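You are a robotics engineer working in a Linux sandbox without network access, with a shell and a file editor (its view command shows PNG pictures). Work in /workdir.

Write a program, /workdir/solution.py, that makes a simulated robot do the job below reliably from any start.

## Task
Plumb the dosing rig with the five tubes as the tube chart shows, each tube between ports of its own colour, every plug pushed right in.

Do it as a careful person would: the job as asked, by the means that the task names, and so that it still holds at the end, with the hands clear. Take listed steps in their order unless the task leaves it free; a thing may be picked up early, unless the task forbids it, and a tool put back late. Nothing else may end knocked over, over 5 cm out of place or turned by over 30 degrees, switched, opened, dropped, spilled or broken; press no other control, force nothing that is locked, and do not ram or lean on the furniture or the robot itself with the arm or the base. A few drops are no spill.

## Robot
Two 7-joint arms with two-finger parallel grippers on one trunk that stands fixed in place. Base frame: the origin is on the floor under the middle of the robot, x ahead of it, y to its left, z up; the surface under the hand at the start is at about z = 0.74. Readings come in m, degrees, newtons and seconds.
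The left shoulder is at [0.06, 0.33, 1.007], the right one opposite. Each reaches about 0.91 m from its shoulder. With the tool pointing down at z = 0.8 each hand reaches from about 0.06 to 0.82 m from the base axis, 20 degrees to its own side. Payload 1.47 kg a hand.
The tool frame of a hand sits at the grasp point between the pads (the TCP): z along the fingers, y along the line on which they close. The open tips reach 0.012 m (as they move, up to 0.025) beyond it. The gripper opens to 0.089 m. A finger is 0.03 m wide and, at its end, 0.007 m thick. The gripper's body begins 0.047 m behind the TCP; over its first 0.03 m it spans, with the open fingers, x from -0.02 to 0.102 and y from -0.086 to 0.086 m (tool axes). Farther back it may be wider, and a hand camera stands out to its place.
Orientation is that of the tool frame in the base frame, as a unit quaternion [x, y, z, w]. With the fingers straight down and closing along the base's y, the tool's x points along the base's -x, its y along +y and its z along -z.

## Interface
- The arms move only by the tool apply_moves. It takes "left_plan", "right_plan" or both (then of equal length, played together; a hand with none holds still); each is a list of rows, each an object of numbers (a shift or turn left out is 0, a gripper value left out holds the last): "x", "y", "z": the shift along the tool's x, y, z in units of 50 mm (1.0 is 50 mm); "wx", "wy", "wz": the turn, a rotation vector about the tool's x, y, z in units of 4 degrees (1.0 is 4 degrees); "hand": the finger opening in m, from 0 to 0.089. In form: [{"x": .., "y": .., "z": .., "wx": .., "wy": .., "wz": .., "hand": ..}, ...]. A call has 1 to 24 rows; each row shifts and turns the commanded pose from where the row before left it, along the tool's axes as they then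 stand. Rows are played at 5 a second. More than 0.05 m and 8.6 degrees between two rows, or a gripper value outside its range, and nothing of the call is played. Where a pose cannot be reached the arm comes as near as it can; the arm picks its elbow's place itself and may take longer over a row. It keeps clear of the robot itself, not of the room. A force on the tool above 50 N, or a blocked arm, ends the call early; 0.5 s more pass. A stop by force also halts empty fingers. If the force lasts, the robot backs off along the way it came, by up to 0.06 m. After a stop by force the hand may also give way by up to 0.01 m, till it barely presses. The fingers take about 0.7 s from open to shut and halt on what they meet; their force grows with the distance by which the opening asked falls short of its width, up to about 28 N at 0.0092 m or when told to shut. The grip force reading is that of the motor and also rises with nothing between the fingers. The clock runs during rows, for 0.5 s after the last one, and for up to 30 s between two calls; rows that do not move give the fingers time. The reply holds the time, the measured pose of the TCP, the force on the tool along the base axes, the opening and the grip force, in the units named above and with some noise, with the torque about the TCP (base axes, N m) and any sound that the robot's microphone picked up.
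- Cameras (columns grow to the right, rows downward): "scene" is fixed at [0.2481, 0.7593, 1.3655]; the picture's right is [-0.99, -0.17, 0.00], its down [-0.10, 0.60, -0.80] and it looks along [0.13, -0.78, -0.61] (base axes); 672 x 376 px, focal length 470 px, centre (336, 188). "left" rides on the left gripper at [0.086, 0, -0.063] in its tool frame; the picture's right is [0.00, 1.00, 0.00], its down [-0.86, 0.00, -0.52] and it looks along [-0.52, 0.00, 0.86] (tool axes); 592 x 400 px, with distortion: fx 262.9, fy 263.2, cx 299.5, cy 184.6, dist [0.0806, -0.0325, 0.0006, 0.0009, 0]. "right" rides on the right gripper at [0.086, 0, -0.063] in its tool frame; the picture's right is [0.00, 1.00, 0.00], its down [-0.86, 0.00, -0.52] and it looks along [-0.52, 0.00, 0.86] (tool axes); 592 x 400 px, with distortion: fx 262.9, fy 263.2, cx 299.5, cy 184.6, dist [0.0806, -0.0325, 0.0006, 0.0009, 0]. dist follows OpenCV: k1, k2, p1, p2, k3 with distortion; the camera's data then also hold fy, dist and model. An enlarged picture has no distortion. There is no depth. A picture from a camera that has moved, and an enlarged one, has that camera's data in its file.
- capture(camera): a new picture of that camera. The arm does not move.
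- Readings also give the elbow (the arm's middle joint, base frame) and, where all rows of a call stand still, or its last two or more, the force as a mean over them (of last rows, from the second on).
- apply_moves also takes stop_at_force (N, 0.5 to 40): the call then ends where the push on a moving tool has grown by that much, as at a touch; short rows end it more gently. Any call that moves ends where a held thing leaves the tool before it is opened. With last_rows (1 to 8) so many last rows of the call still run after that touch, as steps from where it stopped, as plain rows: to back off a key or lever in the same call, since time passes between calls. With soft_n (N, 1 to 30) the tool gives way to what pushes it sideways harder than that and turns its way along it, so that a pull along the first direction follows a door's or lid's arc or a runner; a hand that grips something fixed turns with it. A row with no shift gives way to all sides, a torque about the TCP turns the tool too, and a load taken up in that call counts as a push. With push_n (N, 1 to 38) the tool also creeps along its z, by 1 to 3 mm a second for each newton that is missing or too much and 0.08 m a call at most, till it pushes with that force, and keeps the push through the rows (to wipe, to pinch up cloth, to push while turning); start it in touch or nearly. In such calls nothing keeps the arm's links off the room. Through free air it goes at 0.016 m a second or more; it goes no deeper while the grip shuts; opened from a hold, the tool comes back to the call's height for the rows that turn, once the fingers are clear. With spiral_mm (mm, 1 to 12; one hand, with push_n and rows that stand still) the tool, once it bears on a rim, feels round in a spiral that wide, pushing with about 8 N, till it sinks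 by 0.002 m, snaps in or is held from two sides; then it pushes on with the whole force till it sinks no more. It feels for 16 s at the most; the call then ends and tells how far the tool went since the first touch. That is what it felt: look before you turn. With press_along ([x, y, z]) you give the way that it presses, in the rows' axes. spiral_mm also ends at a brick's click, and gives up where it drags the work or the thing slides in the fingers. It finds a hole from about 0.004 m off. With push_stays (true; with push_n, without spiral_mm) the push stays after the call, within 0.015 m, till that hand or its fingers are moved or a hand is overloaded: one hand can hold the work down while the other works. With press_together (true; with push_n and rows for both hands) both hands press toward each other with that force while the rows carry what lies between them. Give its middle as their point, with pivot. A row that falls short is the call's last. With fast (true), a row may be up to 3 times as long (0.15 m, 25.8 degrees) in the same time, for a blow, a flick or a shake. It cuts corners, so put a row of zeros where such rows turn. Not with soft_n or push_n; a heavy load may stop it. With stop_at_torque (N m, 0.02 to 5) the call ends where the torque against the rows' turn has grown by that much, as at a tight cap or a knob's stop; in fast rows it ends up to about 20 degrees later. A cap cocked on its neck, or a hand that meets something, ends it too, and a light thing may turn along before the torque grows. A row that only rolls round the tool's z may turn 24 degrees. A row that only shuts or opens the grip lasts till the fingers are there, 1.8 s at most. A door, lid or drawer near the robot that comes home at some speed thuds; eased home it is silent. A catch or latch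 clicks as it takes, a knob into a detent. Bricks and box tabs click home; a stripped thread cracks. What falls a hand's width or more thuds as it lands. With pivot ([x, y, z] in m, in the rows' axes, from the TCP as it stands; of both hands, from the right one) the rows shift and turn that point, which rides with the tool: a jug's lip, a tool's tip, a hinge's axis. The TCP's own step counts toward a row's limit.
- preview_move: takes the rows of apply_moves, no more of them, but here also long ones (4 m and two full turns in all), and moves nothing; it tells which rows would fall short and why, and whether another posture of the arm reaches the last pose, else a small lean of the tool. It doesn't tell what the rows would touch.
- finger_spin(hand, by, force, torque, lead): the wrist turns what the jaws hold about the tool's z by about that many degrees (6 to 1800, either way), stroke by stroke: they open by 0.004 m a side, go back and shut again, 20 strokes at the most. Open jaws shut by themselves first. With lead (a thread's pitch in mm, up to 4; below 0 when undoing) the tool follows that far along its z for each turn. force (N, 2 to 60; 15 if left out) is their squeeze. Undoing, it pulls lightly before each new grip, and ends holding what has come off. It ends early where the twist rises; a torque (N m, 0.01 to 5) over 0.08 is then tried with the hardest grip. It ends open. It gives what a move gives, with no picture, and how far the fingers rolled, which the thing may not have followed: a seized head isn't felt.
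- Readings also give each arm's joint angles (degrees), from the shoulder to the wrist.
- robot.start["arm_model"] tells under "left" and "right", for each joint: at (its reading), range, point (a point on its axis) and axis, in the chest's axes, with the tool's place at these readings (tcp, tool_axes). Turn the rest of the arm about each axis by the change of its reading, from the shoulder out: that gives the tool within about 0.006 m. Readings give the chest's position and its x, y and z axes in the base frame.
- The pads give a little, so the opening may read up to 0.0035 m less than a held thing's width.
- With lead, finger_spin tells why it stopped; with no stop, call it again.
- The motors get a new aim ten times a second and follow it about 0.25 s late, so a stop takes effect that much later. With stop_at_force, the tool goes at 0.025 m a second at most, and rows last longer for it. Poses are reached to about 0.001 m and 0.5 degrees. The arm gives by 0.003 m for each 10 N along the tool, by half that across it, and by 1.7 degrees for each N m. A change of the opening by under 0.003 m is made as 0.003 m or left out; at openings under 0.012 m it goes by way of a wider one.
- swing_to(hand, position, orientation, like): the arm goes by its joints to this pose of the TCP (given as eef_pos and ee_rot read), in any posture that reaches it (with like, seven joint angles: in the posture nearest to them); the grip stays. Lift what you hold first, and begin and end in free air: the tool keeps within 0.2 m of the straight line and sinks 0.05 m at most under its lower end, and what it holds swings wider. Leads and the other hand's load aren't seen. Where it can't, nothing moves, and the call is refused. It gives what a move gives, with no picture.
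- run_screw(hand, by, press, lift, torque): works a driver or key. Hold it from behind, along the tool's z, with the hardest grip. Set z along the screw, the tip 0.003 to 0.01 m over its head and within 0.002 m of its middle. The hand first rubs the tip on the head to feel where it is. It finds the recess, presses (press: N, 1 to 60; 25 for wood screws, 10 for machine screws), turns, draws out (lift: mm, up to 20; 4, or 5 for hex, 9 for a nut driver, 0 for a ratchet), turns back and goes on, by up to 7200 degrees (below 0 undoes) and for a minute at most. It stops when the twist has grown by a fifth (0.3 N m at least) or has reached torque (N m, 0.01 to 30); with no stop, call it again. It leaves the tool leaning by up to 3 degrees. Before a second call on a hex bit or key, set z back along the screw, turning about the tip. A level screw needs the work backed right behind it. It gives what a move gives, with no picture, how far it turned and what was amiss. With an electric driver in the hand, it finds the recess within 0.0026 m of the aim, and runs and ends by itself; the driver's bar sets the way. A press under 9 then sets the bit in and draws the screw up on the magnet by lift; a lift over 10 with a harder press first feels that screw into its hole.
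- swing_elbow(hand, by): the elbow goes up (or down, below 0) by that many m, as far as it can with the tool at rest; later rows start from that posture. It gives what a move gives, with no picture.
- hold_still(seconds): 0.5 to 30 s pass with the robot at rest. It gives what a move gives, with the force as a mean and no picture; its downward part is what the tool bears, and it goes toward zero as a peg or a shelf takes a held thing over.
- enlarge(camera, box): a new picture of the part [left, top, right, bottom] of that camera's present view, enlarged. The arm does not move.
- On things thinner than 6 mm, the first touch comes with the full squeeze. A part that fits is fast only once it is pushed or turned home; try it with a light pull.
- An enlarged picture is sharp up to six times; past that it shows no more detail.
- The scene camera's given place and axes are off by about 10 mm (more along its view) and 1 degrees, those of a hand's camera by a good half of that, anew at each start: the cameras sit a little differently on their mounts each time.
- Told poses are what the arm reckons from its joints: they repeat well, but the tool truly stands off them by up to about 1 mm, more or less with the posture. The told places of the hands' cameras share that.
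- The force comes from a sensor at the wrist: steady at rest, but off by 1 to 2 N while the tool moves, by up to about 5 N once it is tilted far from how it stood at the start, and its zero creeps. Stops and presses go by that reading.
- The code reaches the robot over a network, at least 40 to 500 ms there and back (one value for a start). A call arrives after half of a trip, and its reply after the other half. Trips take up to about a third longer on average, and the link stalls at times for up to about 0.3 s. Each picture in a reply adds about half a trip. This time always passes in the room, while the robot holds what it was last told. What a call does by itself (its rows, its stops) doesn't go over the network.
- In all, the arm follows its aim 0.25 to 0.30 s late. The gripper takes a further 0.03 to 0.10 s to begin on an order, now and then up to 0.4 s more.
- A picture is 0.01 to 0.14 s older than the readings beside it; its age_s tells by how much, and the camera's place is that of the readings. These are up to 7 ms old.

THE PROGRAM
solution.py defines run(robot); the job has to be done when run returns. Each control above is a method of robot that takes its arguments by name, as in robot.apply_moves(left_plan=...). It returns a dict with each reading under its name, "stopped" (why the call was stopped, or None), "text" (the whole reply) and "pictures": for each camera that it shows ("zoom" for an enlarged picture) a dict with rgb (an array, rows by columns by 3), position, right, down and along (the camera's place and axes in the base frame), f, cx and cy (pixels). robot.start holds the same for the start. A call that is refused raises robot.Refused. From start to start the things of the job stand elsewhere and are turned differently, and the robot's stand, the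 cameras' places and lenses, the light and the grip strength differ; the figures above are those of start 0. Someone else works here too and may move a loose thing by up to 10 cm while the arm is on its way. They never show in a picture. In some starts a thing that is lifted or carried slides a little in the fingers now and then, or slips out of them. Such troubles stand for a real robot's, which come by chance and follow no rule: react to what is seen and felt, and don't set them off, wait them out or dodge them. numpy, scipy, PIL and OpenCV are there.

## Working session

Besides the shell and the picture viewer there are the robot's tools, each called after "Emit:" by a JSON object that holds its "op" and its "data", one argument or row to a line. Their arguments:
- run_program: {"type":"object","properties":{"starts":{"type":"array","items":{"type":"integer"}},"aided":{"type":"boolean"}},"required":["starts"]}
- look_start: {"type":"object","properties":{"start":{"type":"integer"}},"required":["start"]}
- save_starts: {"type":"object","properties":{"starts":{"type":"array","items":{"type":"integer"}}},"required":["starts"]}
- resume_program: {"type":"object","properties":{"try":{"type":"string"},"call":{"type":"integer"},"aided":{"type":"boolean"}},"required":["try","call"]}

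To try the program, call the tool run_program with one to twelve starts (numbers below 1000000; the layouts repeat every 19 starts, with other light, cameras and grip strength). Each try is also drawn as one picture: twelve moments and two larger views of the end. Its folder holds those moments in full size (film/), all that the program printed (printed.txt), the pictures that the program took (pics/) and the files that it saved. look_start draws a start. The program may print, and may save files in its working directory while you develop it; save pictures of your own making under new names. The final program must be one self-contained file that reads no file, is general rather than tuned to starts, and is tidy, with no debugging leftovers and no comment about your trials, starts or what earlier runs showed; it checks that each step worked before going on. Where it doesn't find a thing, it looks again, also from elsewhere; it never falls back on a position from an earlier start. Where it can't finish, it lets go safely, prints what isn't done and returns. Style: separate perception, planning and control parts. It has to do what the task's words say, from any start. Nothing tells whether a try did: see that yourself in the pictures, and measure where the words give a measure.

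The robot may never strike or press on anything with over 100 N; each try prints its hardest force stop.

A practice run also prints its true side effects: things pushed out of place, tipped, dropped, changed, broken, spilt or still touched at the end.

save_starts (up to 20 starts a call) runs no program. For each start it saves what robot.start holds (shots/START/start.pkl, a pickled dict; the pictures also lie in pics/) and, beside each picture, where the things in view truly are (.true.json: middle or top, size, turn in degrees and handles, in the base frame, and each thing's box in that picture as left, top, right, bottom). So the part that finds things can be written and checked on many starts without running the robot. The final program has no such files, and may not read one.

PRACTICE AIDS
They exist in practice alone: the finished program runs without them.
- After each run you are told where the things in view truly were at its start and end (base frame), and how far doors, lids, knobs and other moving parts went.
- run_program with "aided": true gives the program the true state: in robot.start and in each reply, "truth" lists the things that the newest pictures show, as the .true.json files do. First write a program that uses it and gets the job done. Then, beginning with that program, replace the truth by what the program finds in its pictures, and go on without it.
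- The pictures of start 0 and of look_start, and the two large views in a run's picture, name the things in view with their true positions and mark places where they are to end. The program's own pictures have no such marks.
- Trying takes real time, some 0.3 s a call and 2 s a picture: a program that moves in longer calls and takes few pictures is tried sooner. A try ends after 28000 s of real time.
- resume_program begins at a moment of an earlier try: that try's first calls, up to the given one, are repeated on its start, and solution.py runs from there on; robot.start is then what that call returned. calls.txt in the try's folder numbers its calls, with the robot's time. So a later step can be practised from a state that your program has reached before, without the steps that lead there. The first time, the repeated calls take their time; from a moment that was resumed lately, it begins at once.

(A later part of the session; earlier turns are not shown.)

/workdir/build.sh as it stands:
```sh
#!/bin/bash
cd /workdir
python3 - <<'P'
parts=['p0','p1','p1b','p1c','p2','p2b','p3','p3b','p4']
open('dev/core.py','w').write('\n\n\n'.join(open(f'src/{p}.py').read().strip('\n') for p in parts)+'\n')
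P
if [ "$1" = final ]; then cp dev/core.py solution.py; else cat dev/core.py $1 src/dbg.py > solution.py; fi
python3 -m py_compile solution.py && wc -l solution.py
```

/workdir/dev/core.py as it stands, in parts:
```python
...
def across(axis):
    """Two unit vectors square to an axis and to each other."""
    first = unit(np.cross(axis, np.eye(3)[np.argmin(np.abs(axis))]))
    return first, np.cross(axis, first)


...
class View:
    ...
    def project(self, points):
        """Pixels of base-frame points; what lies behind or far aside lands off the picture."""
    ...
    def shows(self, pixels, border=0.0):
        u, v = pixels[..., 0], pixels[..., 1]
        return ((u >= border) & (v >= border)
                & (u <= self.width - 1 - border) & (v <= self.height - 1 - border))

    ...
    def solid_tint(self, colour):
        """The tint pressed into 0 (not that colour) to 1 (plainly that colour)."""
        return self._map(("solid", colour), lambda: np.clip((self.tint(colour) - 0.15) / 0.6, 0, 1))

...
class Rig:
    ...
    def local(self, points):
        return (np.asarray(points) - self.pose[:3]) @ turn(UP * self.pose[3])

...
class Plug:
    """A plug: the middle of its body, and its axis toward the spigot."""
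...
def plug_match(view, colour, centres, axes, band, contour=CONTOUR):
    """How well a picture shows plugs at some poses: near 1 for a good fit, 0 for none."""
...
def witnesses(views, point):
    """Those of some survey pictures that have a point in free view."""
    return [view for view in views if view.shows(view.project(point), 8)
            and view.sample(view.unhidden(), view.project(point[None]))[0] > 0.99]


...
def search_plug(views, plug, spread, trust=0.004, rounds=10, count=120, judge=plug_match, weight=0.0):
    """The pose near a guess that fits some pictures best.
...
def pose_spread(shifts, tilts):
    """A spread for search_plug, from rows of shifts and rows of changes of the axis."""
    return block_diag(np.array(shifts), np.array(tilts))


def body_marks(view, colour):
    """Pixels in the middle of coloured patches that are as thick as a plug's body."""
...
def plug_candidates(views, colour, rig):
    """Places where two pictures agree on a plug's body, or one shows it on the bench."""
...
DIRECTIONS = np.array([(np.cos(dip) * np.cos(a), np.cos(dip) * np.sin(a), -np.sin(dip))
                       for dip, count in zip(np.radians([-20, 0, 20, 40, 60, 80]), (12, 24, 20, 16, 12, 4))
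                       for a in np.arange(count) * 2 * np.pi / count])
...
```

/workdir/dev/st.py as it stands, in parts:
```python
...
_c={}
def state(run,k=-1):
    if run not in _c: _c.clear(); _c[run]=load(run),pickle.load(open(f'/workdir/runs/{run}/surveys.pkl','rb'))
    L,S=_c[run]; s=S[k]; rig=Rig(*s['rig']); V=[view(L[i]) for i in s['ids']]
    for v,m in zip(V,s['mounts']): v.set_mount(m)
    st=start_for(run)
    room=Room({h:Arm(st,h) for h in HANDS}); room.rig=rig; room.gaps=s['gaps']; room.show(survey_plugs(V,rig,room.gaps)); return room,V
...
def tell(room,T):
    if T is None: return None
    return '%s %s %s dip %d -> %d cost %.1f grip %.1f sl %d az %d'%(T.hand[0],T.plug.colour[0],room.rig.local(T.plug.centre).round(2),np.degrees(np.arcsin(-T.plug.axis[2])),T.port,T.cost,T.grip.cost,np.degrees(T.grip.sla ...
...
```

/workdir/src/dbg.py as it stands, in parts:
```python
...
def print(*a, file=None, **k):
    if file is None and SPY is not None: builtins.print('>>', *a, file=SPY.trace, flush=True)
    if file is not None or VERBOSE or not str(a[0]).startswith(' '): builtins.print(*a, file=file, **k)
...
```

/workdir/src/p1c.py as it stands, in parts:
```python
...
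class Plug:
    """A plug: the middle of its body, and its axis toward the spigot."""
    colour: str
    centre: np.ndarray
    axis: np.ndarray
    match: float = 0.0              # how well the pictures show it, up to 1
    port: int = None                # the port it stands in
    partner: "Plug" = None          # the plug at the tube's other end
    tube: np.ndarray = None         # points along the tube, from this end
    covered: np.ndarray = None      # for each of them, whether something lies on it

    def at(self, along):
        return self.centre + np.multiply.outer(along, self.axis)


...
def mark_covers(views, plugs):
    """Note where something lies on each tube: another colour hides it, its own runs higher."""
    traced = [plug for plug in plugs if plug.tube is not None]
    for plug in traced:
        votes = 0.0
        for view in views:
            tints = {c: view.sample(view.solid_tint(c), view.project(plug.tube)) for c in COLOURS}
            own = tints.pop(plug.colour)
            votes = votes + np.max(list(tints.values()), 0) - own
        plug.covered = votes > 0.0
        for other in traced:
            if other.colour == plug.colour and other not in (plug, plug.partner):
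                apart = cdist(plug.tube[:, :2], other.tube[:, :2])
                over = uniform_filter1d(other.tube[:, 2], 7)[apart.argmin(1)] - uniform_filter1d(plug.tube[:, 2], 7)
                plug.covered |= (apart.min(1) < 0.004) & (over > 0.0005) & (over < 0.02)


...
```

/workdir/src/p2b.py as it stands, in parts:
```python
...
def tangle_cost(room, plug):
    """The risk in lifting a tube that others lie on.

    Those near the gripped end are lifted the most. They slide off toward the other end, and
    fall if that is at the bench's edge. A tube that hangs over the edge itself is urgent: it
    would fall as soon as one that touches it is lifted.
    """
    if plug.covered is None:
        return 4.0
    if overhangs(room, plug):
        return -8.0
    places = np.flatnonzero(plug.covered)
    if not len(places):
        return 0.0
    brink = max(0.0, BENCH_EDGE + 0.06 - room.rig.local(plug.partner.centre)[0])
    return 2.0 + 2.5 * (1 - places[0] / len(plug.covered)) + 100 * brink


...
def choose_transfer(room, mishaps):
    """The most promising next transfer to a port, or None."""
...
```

View /workdir/dev/v1.png

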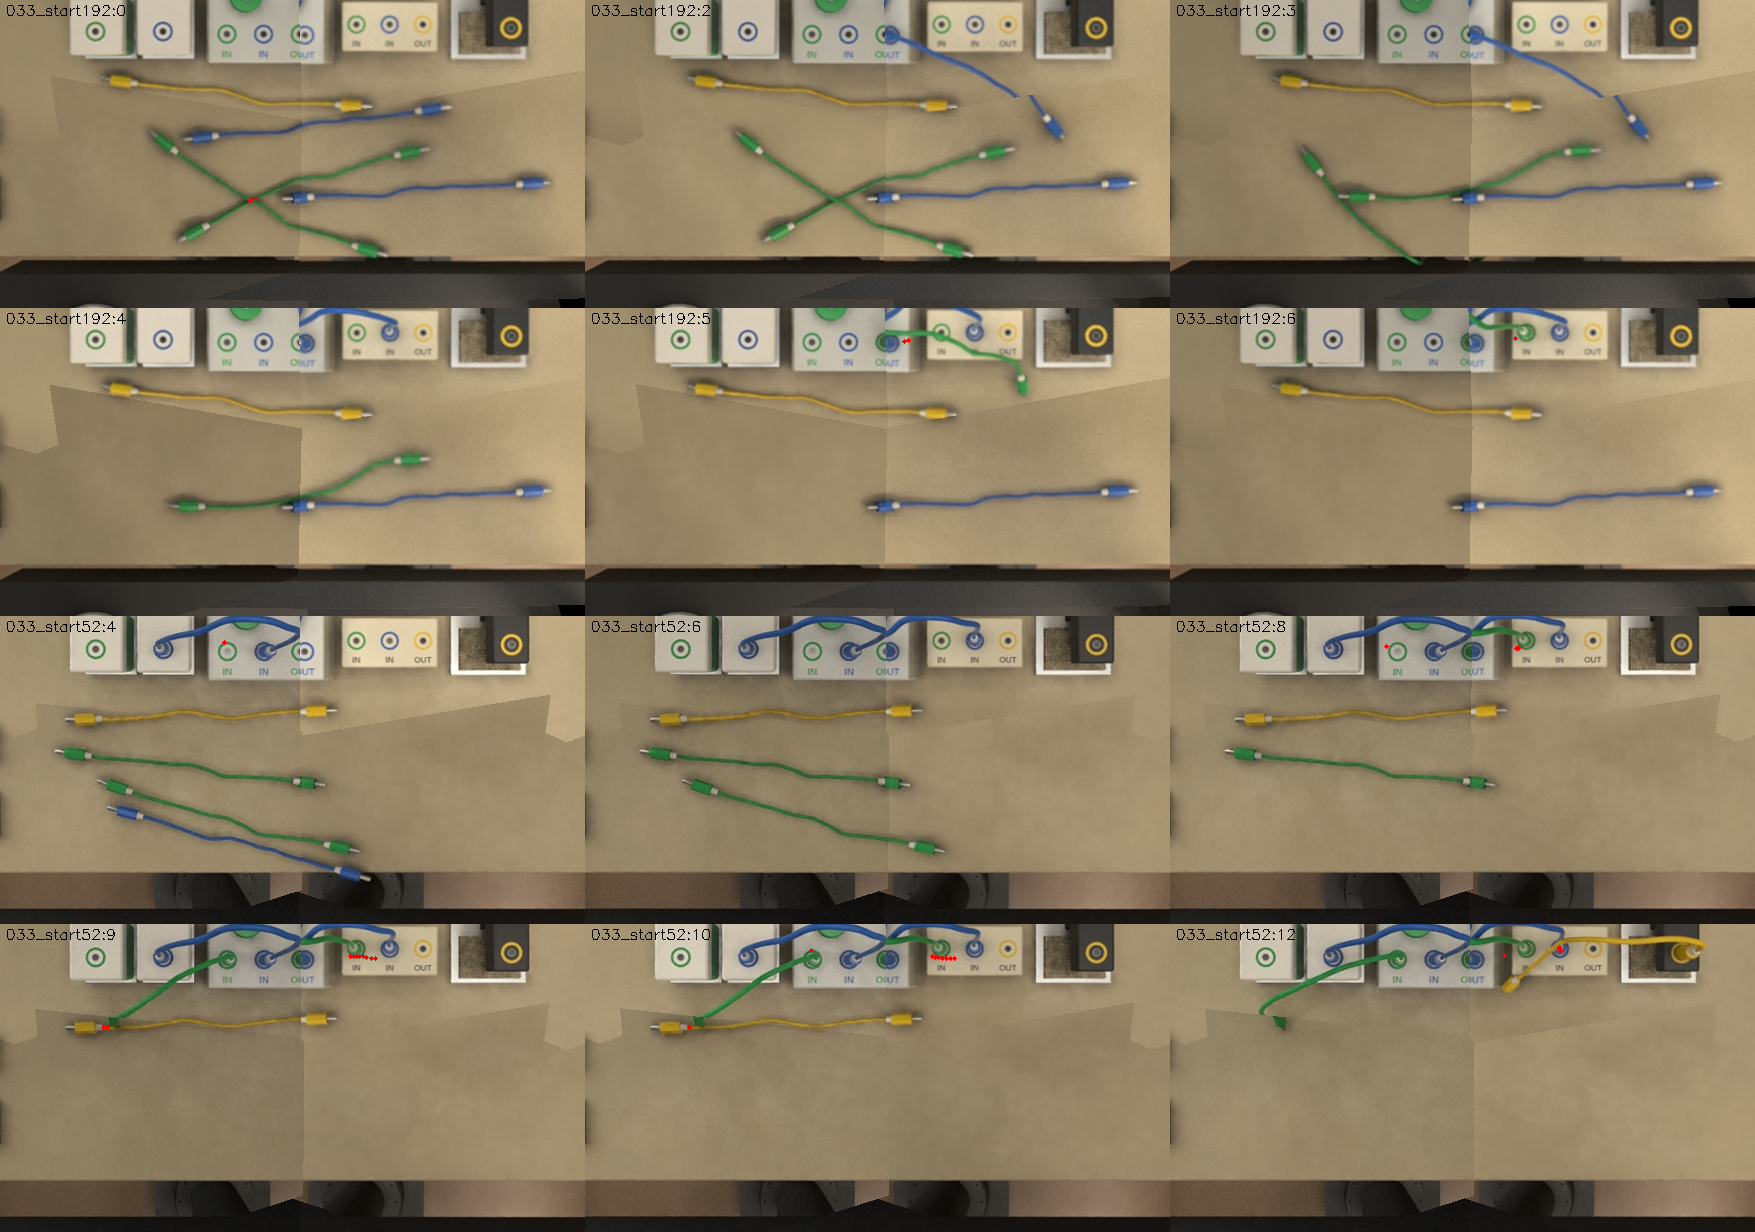

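```bash
cd /workdir/dev && cat > t75.py <<'E'
from st import *
run,k=sys.argv[1],int(sys.argv[2]); col=sys.argv[3]; at=np.array([float(x) for x in sys.argv[4:7]])
room,V=state(run,k); rig=room.rig
L,S=_c[run]; T={tuple(np.round(t['centre'],3)):t for i in S[k]['ids'] for t in L[i]['truth'] if t['name']==col+' tube plug'}
t=min(T.values(),key=lambda t:np.linalg.norm(rig.local(np.array(t['centre']))-at)); c=np.array(t['centre']); print('truth',rig.local(c),t['tilt'])
ims=[]
for v in V:
    u=v.project(c); 
    if not v.shows(u,8): continue
    im=cv2.getRectSubPix(np.uint8(np.clip(v.rgb*v.gains,0,255))[:,:,::-1].copy(),(70,70),tuple(map(float,u))); tm=cv2.getRectSubPix(np.uint8(255*np.clip(v.solid_tint(col),0,1)),(70,70),tuple(map(float,u)))
    ims.append(cv2.resize(np.vstack([im,cv2.cvtColor(tm,cv2.COLOR_GRAY2BGR)]),None,fx=5,fy=5,interpolation=cv2.INTER_CUBIC))
    print('view',v.hand,rig.local(v.position).round(2),v in witnesses(V,c),[np.round(m-u,0) for m in body_marks(v,col) if np.linalg.norm(m-u)<15])
cv2.imwrite('v.png',np.hstack(ims))
for place in plug_candidates(V,col,rig):
    if np.linalg.norm(place-c)<0.03:
        seen=witnesses(V,place); m=np.mean([plug_match(v,col,np.tile(place,(len(DIRECTIONS),1)),DIRECTIONS,0.003) for v in seen],0); print('cand',((place-c)*1e3).round(),len(seen),m.max().round(2),DIRECTIONS[m.argmax()].round(2))
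seen=witnesses(V,c)
R=[search_plug(seen,Plug(col,c,ax),pose_spread(np.eye(3)*0.003,0.25*np.array(across(ax))),rounds=7,count=64,weight=0.25) for ax in DIRECTIONS[36::4]]
for p in sorted(R,key=lambda p:-p.match)[:3]: print(((p.centre-c)*1e3).round(),p.axis.round(2),round(p.match,2),[plug_match(v,col,p.centre[None],p.axis[None],0.0018).round(2) for v in seen])
E
python3 t75.py 033_start52 9 green -0.08 0.21 0.02;  python3 t75.py 033_start147 10 green -0.08 0.21 0.02; python3 t75.py 033_start52 9 green -0.08 0.21 0.02 >/dev/null; grep -A12 "SURVEY 9" ../runs/033_start52/trace.txt | cut -c1-130
```

```text
SURVEY 9 [95, 96, 97, 98] n 9 in [1, 2, 3, 4, 5, 6, 7]
      gree [ 0.    -0.021  0.069] [-0. -0. -1.] m1.00 err [ 1.  0. -0.] port 4 -> 1
      gree [ 0.014 -0.12   0.052] [-0. -0. -1.] m1.00 err [ 0. -0.  1.] port 6 -> 0
      gree [-0.     0.063  0.068] [-0. -0. -1.] m1.00 err [1. 0. 1.] port 2 -> None
      blue [0.002 0.135 0.079] [-0. -0. -1.] m1.00 err [2. 0. 0.] port 1 -> 4
      blue [-0.     0.021  0.069] [-0. -0. -1.] m1.00 err [1. 0. 0.] port 3 -> 3
      blue [ 0.    -0.063  0.069] [-0. -0. -1.] m1.00 err [1. 0. 0.] port 5 -> 6
      blue [ 0.014 -0.16   0.053] [-0. -0. -1.] m1.00 err [ 0. -0. -0.] port 7 -> 5
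      yell [-0.076 -0.064  0.009] [ 0.02 -1.    0.07] m0.61 err [ 1.  1. -1.] port None -> 8
      yell [-0.089  0.244  0.008] [-0.01  1.    0.04] m0.60 err [2. 1. 0.] port None -> 7
TRANSFER r y [-0.09  0.24  0.01] dip -2 -> 9 cost 7.4 grip 0.8 sl 84 d4.3 o34 az -50 
483 swing l t 1125.5 w1909+15.4 [0.0595, 0.65, 1.0378] q [-85, -5, -5, 110, 0, 105, 24] F [0.2, 1.3, 0.9] o 0.0883  
484 apply r t 1127.1 w1925+2.1 [0.4588, -0.2546, 0.9958] q [-3, -32, 13, 151, 15, 34, 1] F [0.0, -0.6, -0.2] o 0.0335  Traceback (most recent call last):
  File "/workdir/dev/t75.py", line 4, in <module>
    L,S=_c[run]; T={tuple(np.round(t['centre'],3)):t for i in S[k]['ids'] for t in L[i]['truth'] if t['name']==col+' tube plug'}
        ^^
NameError: name '_c' is not defined
Traceback (most recent call last):
  File "/workdir/dev/t75.py", line 4, in <module>
    L,S=_c[run]; T={tuple(np.round(t['centre'],3)):t for i in S[k]['ids'] for t in L[i]['truth'] if t['name']==col+' tube plug'}
        ^^
NameError: name '_c' is not defined
Traceback (most recent call last):
  File "/workdir/dev/t75.py", line 4, in <module>
    L,S=_c[run]; T={tuple(np.round(t['centre'],3)):t for i in S[k]['ids'] for t in L[i]['truth'] if t['name']==col+' tube plug'}
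        ^^
NameError: name '_c' is not defined
```

View /workdir/dev/v.png

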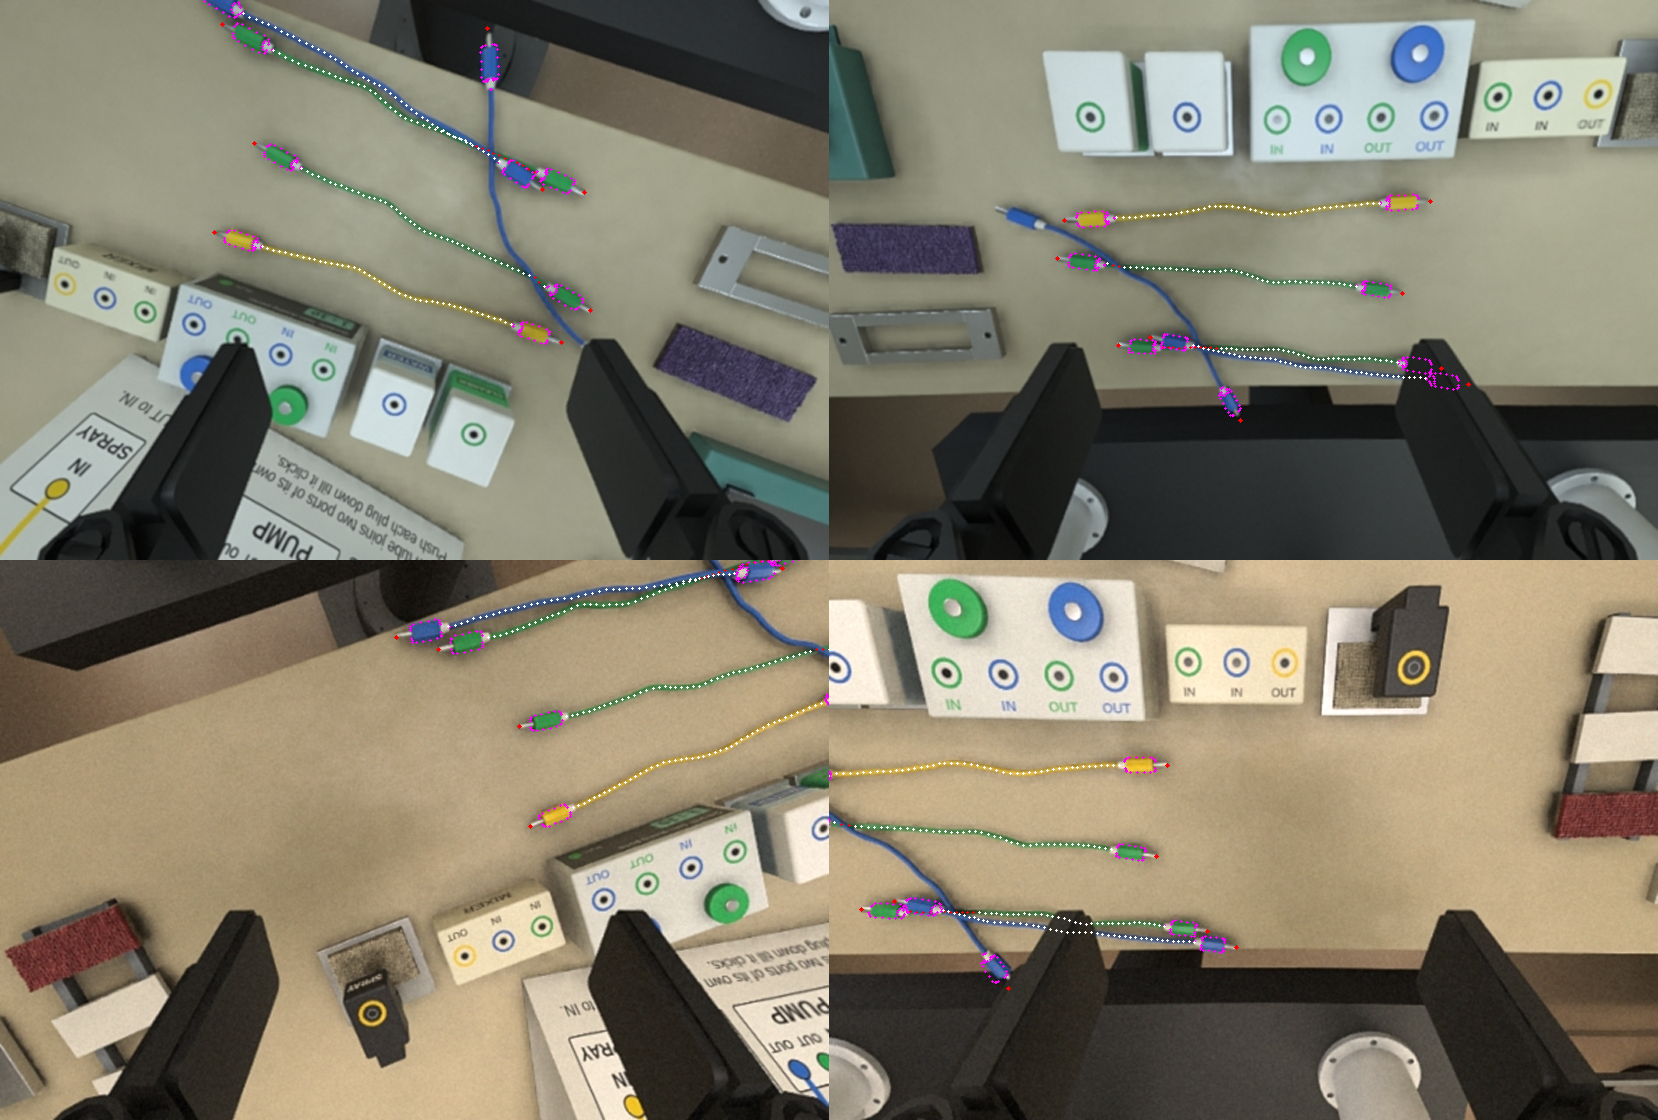

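```bash
cd /workdir/dev && sed -i 's/^from st import \*/from st import *\nfrom st import _c/' t75.py && sed -i 's/^ims=\[\]/ids=S[k]["ids"]; V=V+[view(L[i]) for i in range(ids[-1]+1,ids[-1]+9) if L[i]["box"] is None][:6]\nims=[]/' t75.py && python3 t75.py 033_start147 10 green -0.08 0.21 0.02; python3 t75.py 033_start52 9 green -0.08 0.21 0.02
```

```text
truth [-0.0817  0.2116  0.024 ] 8
view right [-0.02 -0.16  0.37] True [array([0., 2.])]
view left [-0.02  0.09  0.37] True [array([-2., -5.]), array([-8.,  0.])]
view left [-0.2   0.12  0.36] True [array([ 1., -3.])]
view left [-0.2   0.01  0.24] True [array([3., 1.])]
view left [-0.13  0.26  0.32] True [array([5., 1.])]
view left [-0.02  0.18  0.34] True []
cand [ -4.  16. -15.] 6 0.11 [-0.   -0.94  0.34]
cand [-3.  1. -1.] 6 0.21 [-0.17  0.   -0.98]
cand [  3.   7. -20.] 6 0.05 [ 0.43  0.25 -0.87]
cand [ 4.  5. -4.] 6 0.08 [-0.29  0.71 -0.64]
cand [-4. -2.  6.] 6 0.15 [ 0.    0.17 -0.98]
cand [ -1.   3. -11.] 6 0.09 [-0.47 -0.81  0.34]
cand [-3.  1. -6.] 6 0.15 [-0.17  0.   -0.98]
cand [ 10.  19. -17.] 6 0.11 [-0.17  0.   -0.98]
cand [ -1.   3. -17.] 6 0.05 [ 0.71  0.29 -0.64]
[-1.  0.  3.] [-0.06  0.14 -0.99] 0.17 [array([0.38]), array([0.]), array([0.09]), array([0.55]), array([0.16]), array([0.05])]
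[-4. -0.  2.] [-0.22  0.08 -0.97] 0.15 [array([0.25]), array([0.]), array([0.12]), array([0.53]), array([0.13]), array([0.05])]
[-4.  1.  2.] [-0.24  0.17 -0.96] 0.15 [array([0.22]), array([0.]), array([0.13]), array([0.41]), array([0.25]), array([0.])]
truth [-0.0801  0.2054  0.024 ] 12
view right [-0.02 -0.17  0.38] True [array([3., 2.])]
view right [-0.19 -0.2   0.37] True [array([ 1., -0.])]
view left [-0.19  0.11  0.37] True [array([ 1., -3.])]
view left [-0.02  0.1   0.38] True [array([ 4., -3.])]
view left [-0.2   0.    0.24] True [array([ 1., -1.])]
view left [-0.13  0.25  0.33] True [array([4., 0.])]
view left [-0.02  0.18  0.35] True []
cand [-2. -8.  7.] 7 0.12 [ 0.    0.17 -0.98]
cand [-4.  1. -3.] 7 0.19 [-0.47 -0.81  0.34]
cand [-2. -2.  2.] 7 0.25 [ 0.    0.17 -0.98]
cand [ 1.  4. -2.] 6 0.17 [-0.47 -0.81  0.34]
cand [ -2.   2. -10.] 7 0.16 [-0.43 -0.25 -0.87]
cand [  0.   0. -22.] 7 0.08 [ 0.17  0.   -0.98]
cand [ -6.  15. -17.] 7 0.07 [-0.   -0.94  0.34]
cand [  6.  21. -17.] 6 0.1 [-0.5  -0.87 -0.  ]
cand [  0.   4. -17.] 7 0.08 [ 0.    0.94 -0.34]
cand [  1.  -1. -17.] 7 0.08 [ 0.17  0.   -0.98]
cand [  8.  16. -17.] 6 0.13 [-0.71 -0.71 -0.  ]
[-2. -1.  2.] [-0.1   0.23 -0.97] 0.23 [array([0.29]), array([0.33]), array([0.18]), array([0.]), array([0.57]), array([0.27]), array([0.1])]
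[-2. -2.  3.] [-0.11  0.18 -0.98] 0.22 [array([0.26]), array([0.31]), array([0.18]), array([0.]), array([0.58]), array([0.25]), array([0.11])]
[-2. -2.  3.] [-0.07  0.2  -0.98] 0.21 [array([0.27]), array([0.32]), array([0.17]), array([0.]), array([0.57]), array([0.23]), array([0.12])]
```

View /workdir/dev/v.png

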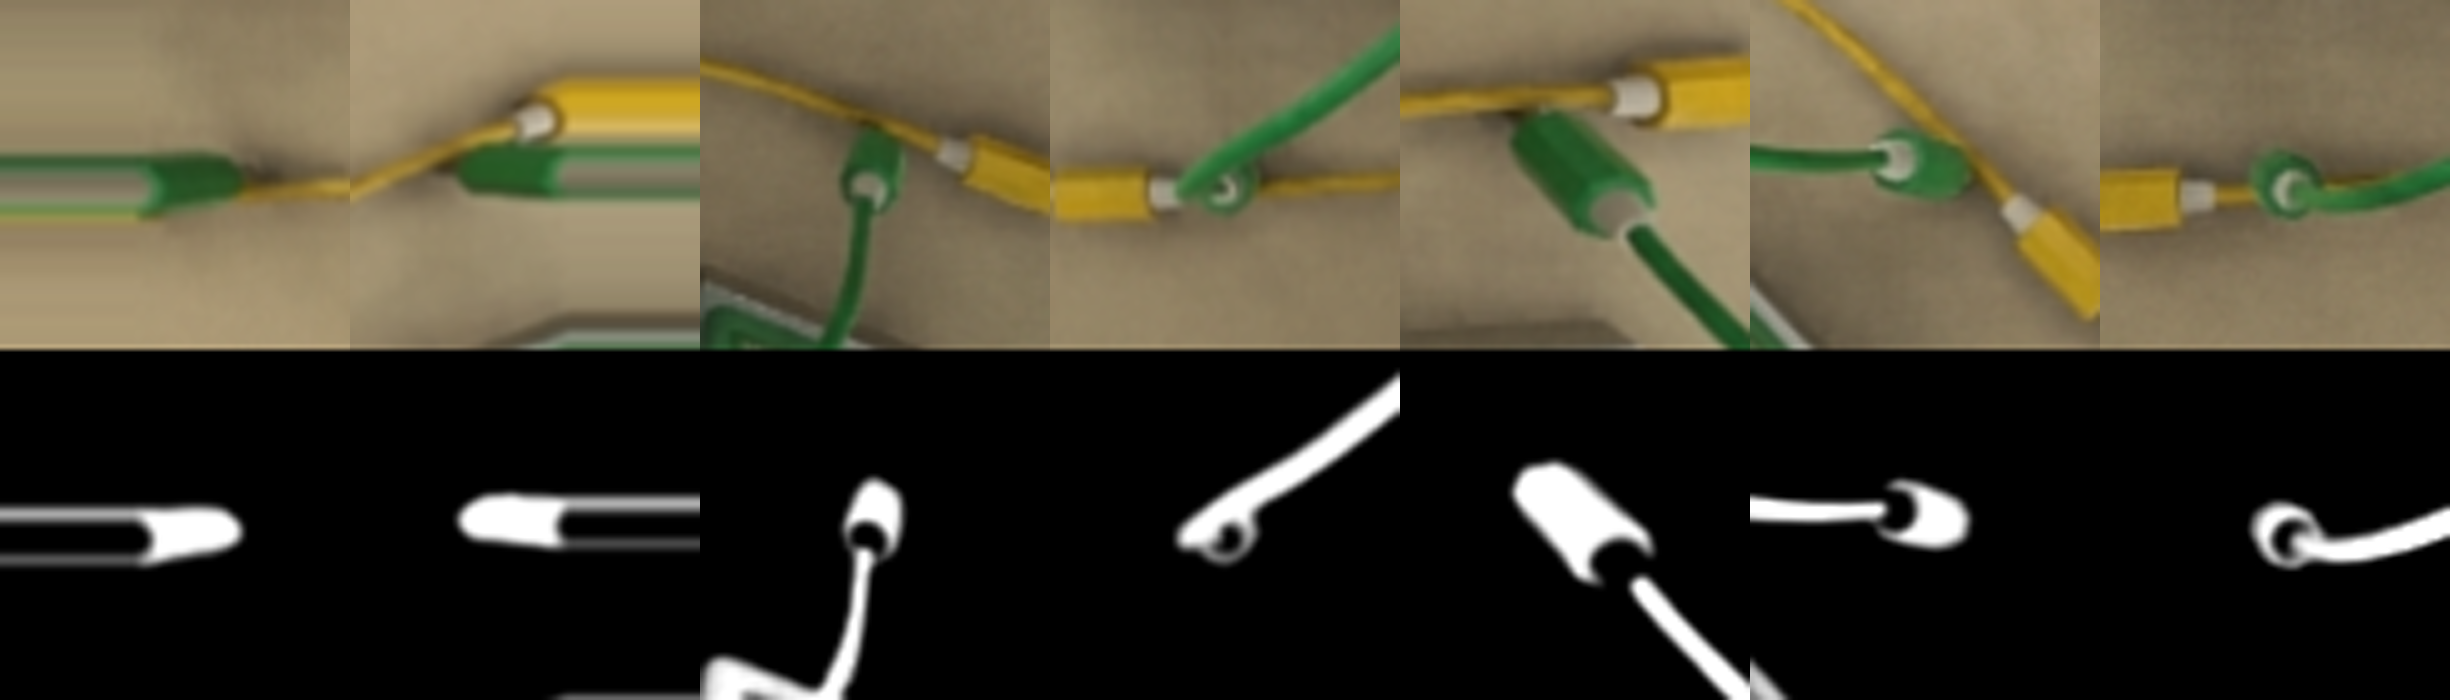

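```bash
cd /workdir && python3 - <<'E'
def rep(a,b,n=1):
    global s
    assert s.count(a)==n,(a,s.count(a)); s=s.replace(a,b)
p='src/p1c.py'; s=open(p).read()
rep('''    covered: np.ndarray = None      # for each of them, whether something lies on it''','''    covered: np.ndarray = None      # for each of them, how likely something lies on it''')
rep('''    """Note where something lies on each tube: another colour hides it, its own runs higher."""''',
'''    """Note where something lies on each tube.

    Another colour hides it. Where one of its own colour crosses, the heights only hint at the order.
    """''')
rep('''        plug.covered = votes > 0.0
''','''        plug.covered = np.where(votes > 0.0, 1.0, 0.0)
''')
rep('''                plug.covered |= (apart.min(1) < 0.004) & (over > 0.0005) & (over < 0.02)
''','''                crossed = (apart.min(1) < 0.0045) & (np.abs(over) < 0.02)
                plug.covered = np.maximum(plug.covered, crossed * (1.0 if over[crossed].sum() > 0 else 0.7))
''')
open(p,'w').write(s)
p='src/p2b.py'; s=open(p).read()
rep('''    return 2.0 + 2.5 * (1 - places[0] / len(plug.covered)) + 100 * brink''','''    return plug.covered.max() * (2.0 + 2.5 * (1 - places[0] / len(plug.covered)) + 100 * brink)''')
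open(p,'w').write(s)
E
./build.sh dev/notes.py; cd dev; cat > t76.py <<'E'
from st import *
for run,k in [('033_start192',0),('033_start192',1),('033_start192',2),('025_start21',0),('024_start2',0),('033_start191',0),('033_start208',0)]:
    room,V=state(run,k)
    print(run,k,[(p.colour[0],*room.rig.local(p.centre)[:2].round(2).tolist(),round(float(tangle_cost(room,p)),1)) for p in room.plugs if p.port is None and tangle_cost(room,p)])
    print('    ',tell(room,choose_transfer(room,[])))
E
python3 t76.py
```

```text
2352 solution.py
033_start192 0 [('g', -0.14, 0.14, 7.1), ('g', -0.26, 0.1, 3.9), ('g', -0.15, -0.19, 7.0), ('g', -0.28, -0.13, 2.2)]
     l b [-0.1  -0.21  0.01] dip -3 -> 3 cost 2.0 grip 0.3 sl 84 az -50
033_start192 1 [('g', -0.14, 0.14, 7.1), ('g', -0.26, 0.1, 3.9), ('g', -0.15, -0.19, 7.0), ('g', -0.28, -0.13, 2.2)]
     r b [-0.13  0.09  0.01] dip -2 -> 5 cost 1.8 grip 0.3 sl 84 az 36
033_start192 2 [('g', -0.14, 0.14, 10.1), ('g', -0.15, -0.19, 4.9), ('g', -0.26, 0.1, 2.8), ('g', -0.28, -0.13, 3.1)]
     l b [-0.19 -0.35  0.01] dip -4 -> 3 cost 2.3 grip 0.3 sl 84 az -36
025_start21 0 [('g', -0.14, 0.14, 7.0), ('g', -0.15, -0.19, 7.0), ('g', -0.28, -0.13, 2.2), ('g', -0.26, 0.1, 3.9)]
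     r b [-0.13  0.09  0.01] dip -1 -> 5 cost 1.9 grip 0.3 sl 84 az 36
024_start2 0 [('g', -0.14, 0.14, 7.1), ('g', -0.15, -0.19, 7.0), ('g', -0.28, -0.13, 2.2), ('g', -0.26, 0.1, 3.9)]
     r b [-0.13  0.09  0.01] dip -1 -> 5 cost 1.8 grip 0.3 sl 84 az 36
033_start191 0 [('g', -0.25, -0.12, 2.8), ('g', -0.21, 0.18, 7.1), ('b', -0.11, 0.01, 4.0), ('b', -0.07, -0.2, 3.3), ('b', -0.18, -0.29, 2.6), ('b', -0.21, 0.07, 4.1), ('y', -0.11, 0.12, 2.9), ('y', -0.21, -0.17, 3.7)]
     r g [-0.14  0.24  0.01] dip -4 -> 4 cost 1.9 grip 0.3 sl 84 az 36
033_start208 0 [('g', -0.2, 0.08, 3.7), ('g', -0.18, -0.17, 3.6), ('g', -0.08, -0.2, 3.1), ('g', -0.13, 0.14, 3.2)]
     r b [-0.19 -0.05  0.01] dip -5 -> 1 cost 1.8 grip 0.3 sl 84 az 12
```

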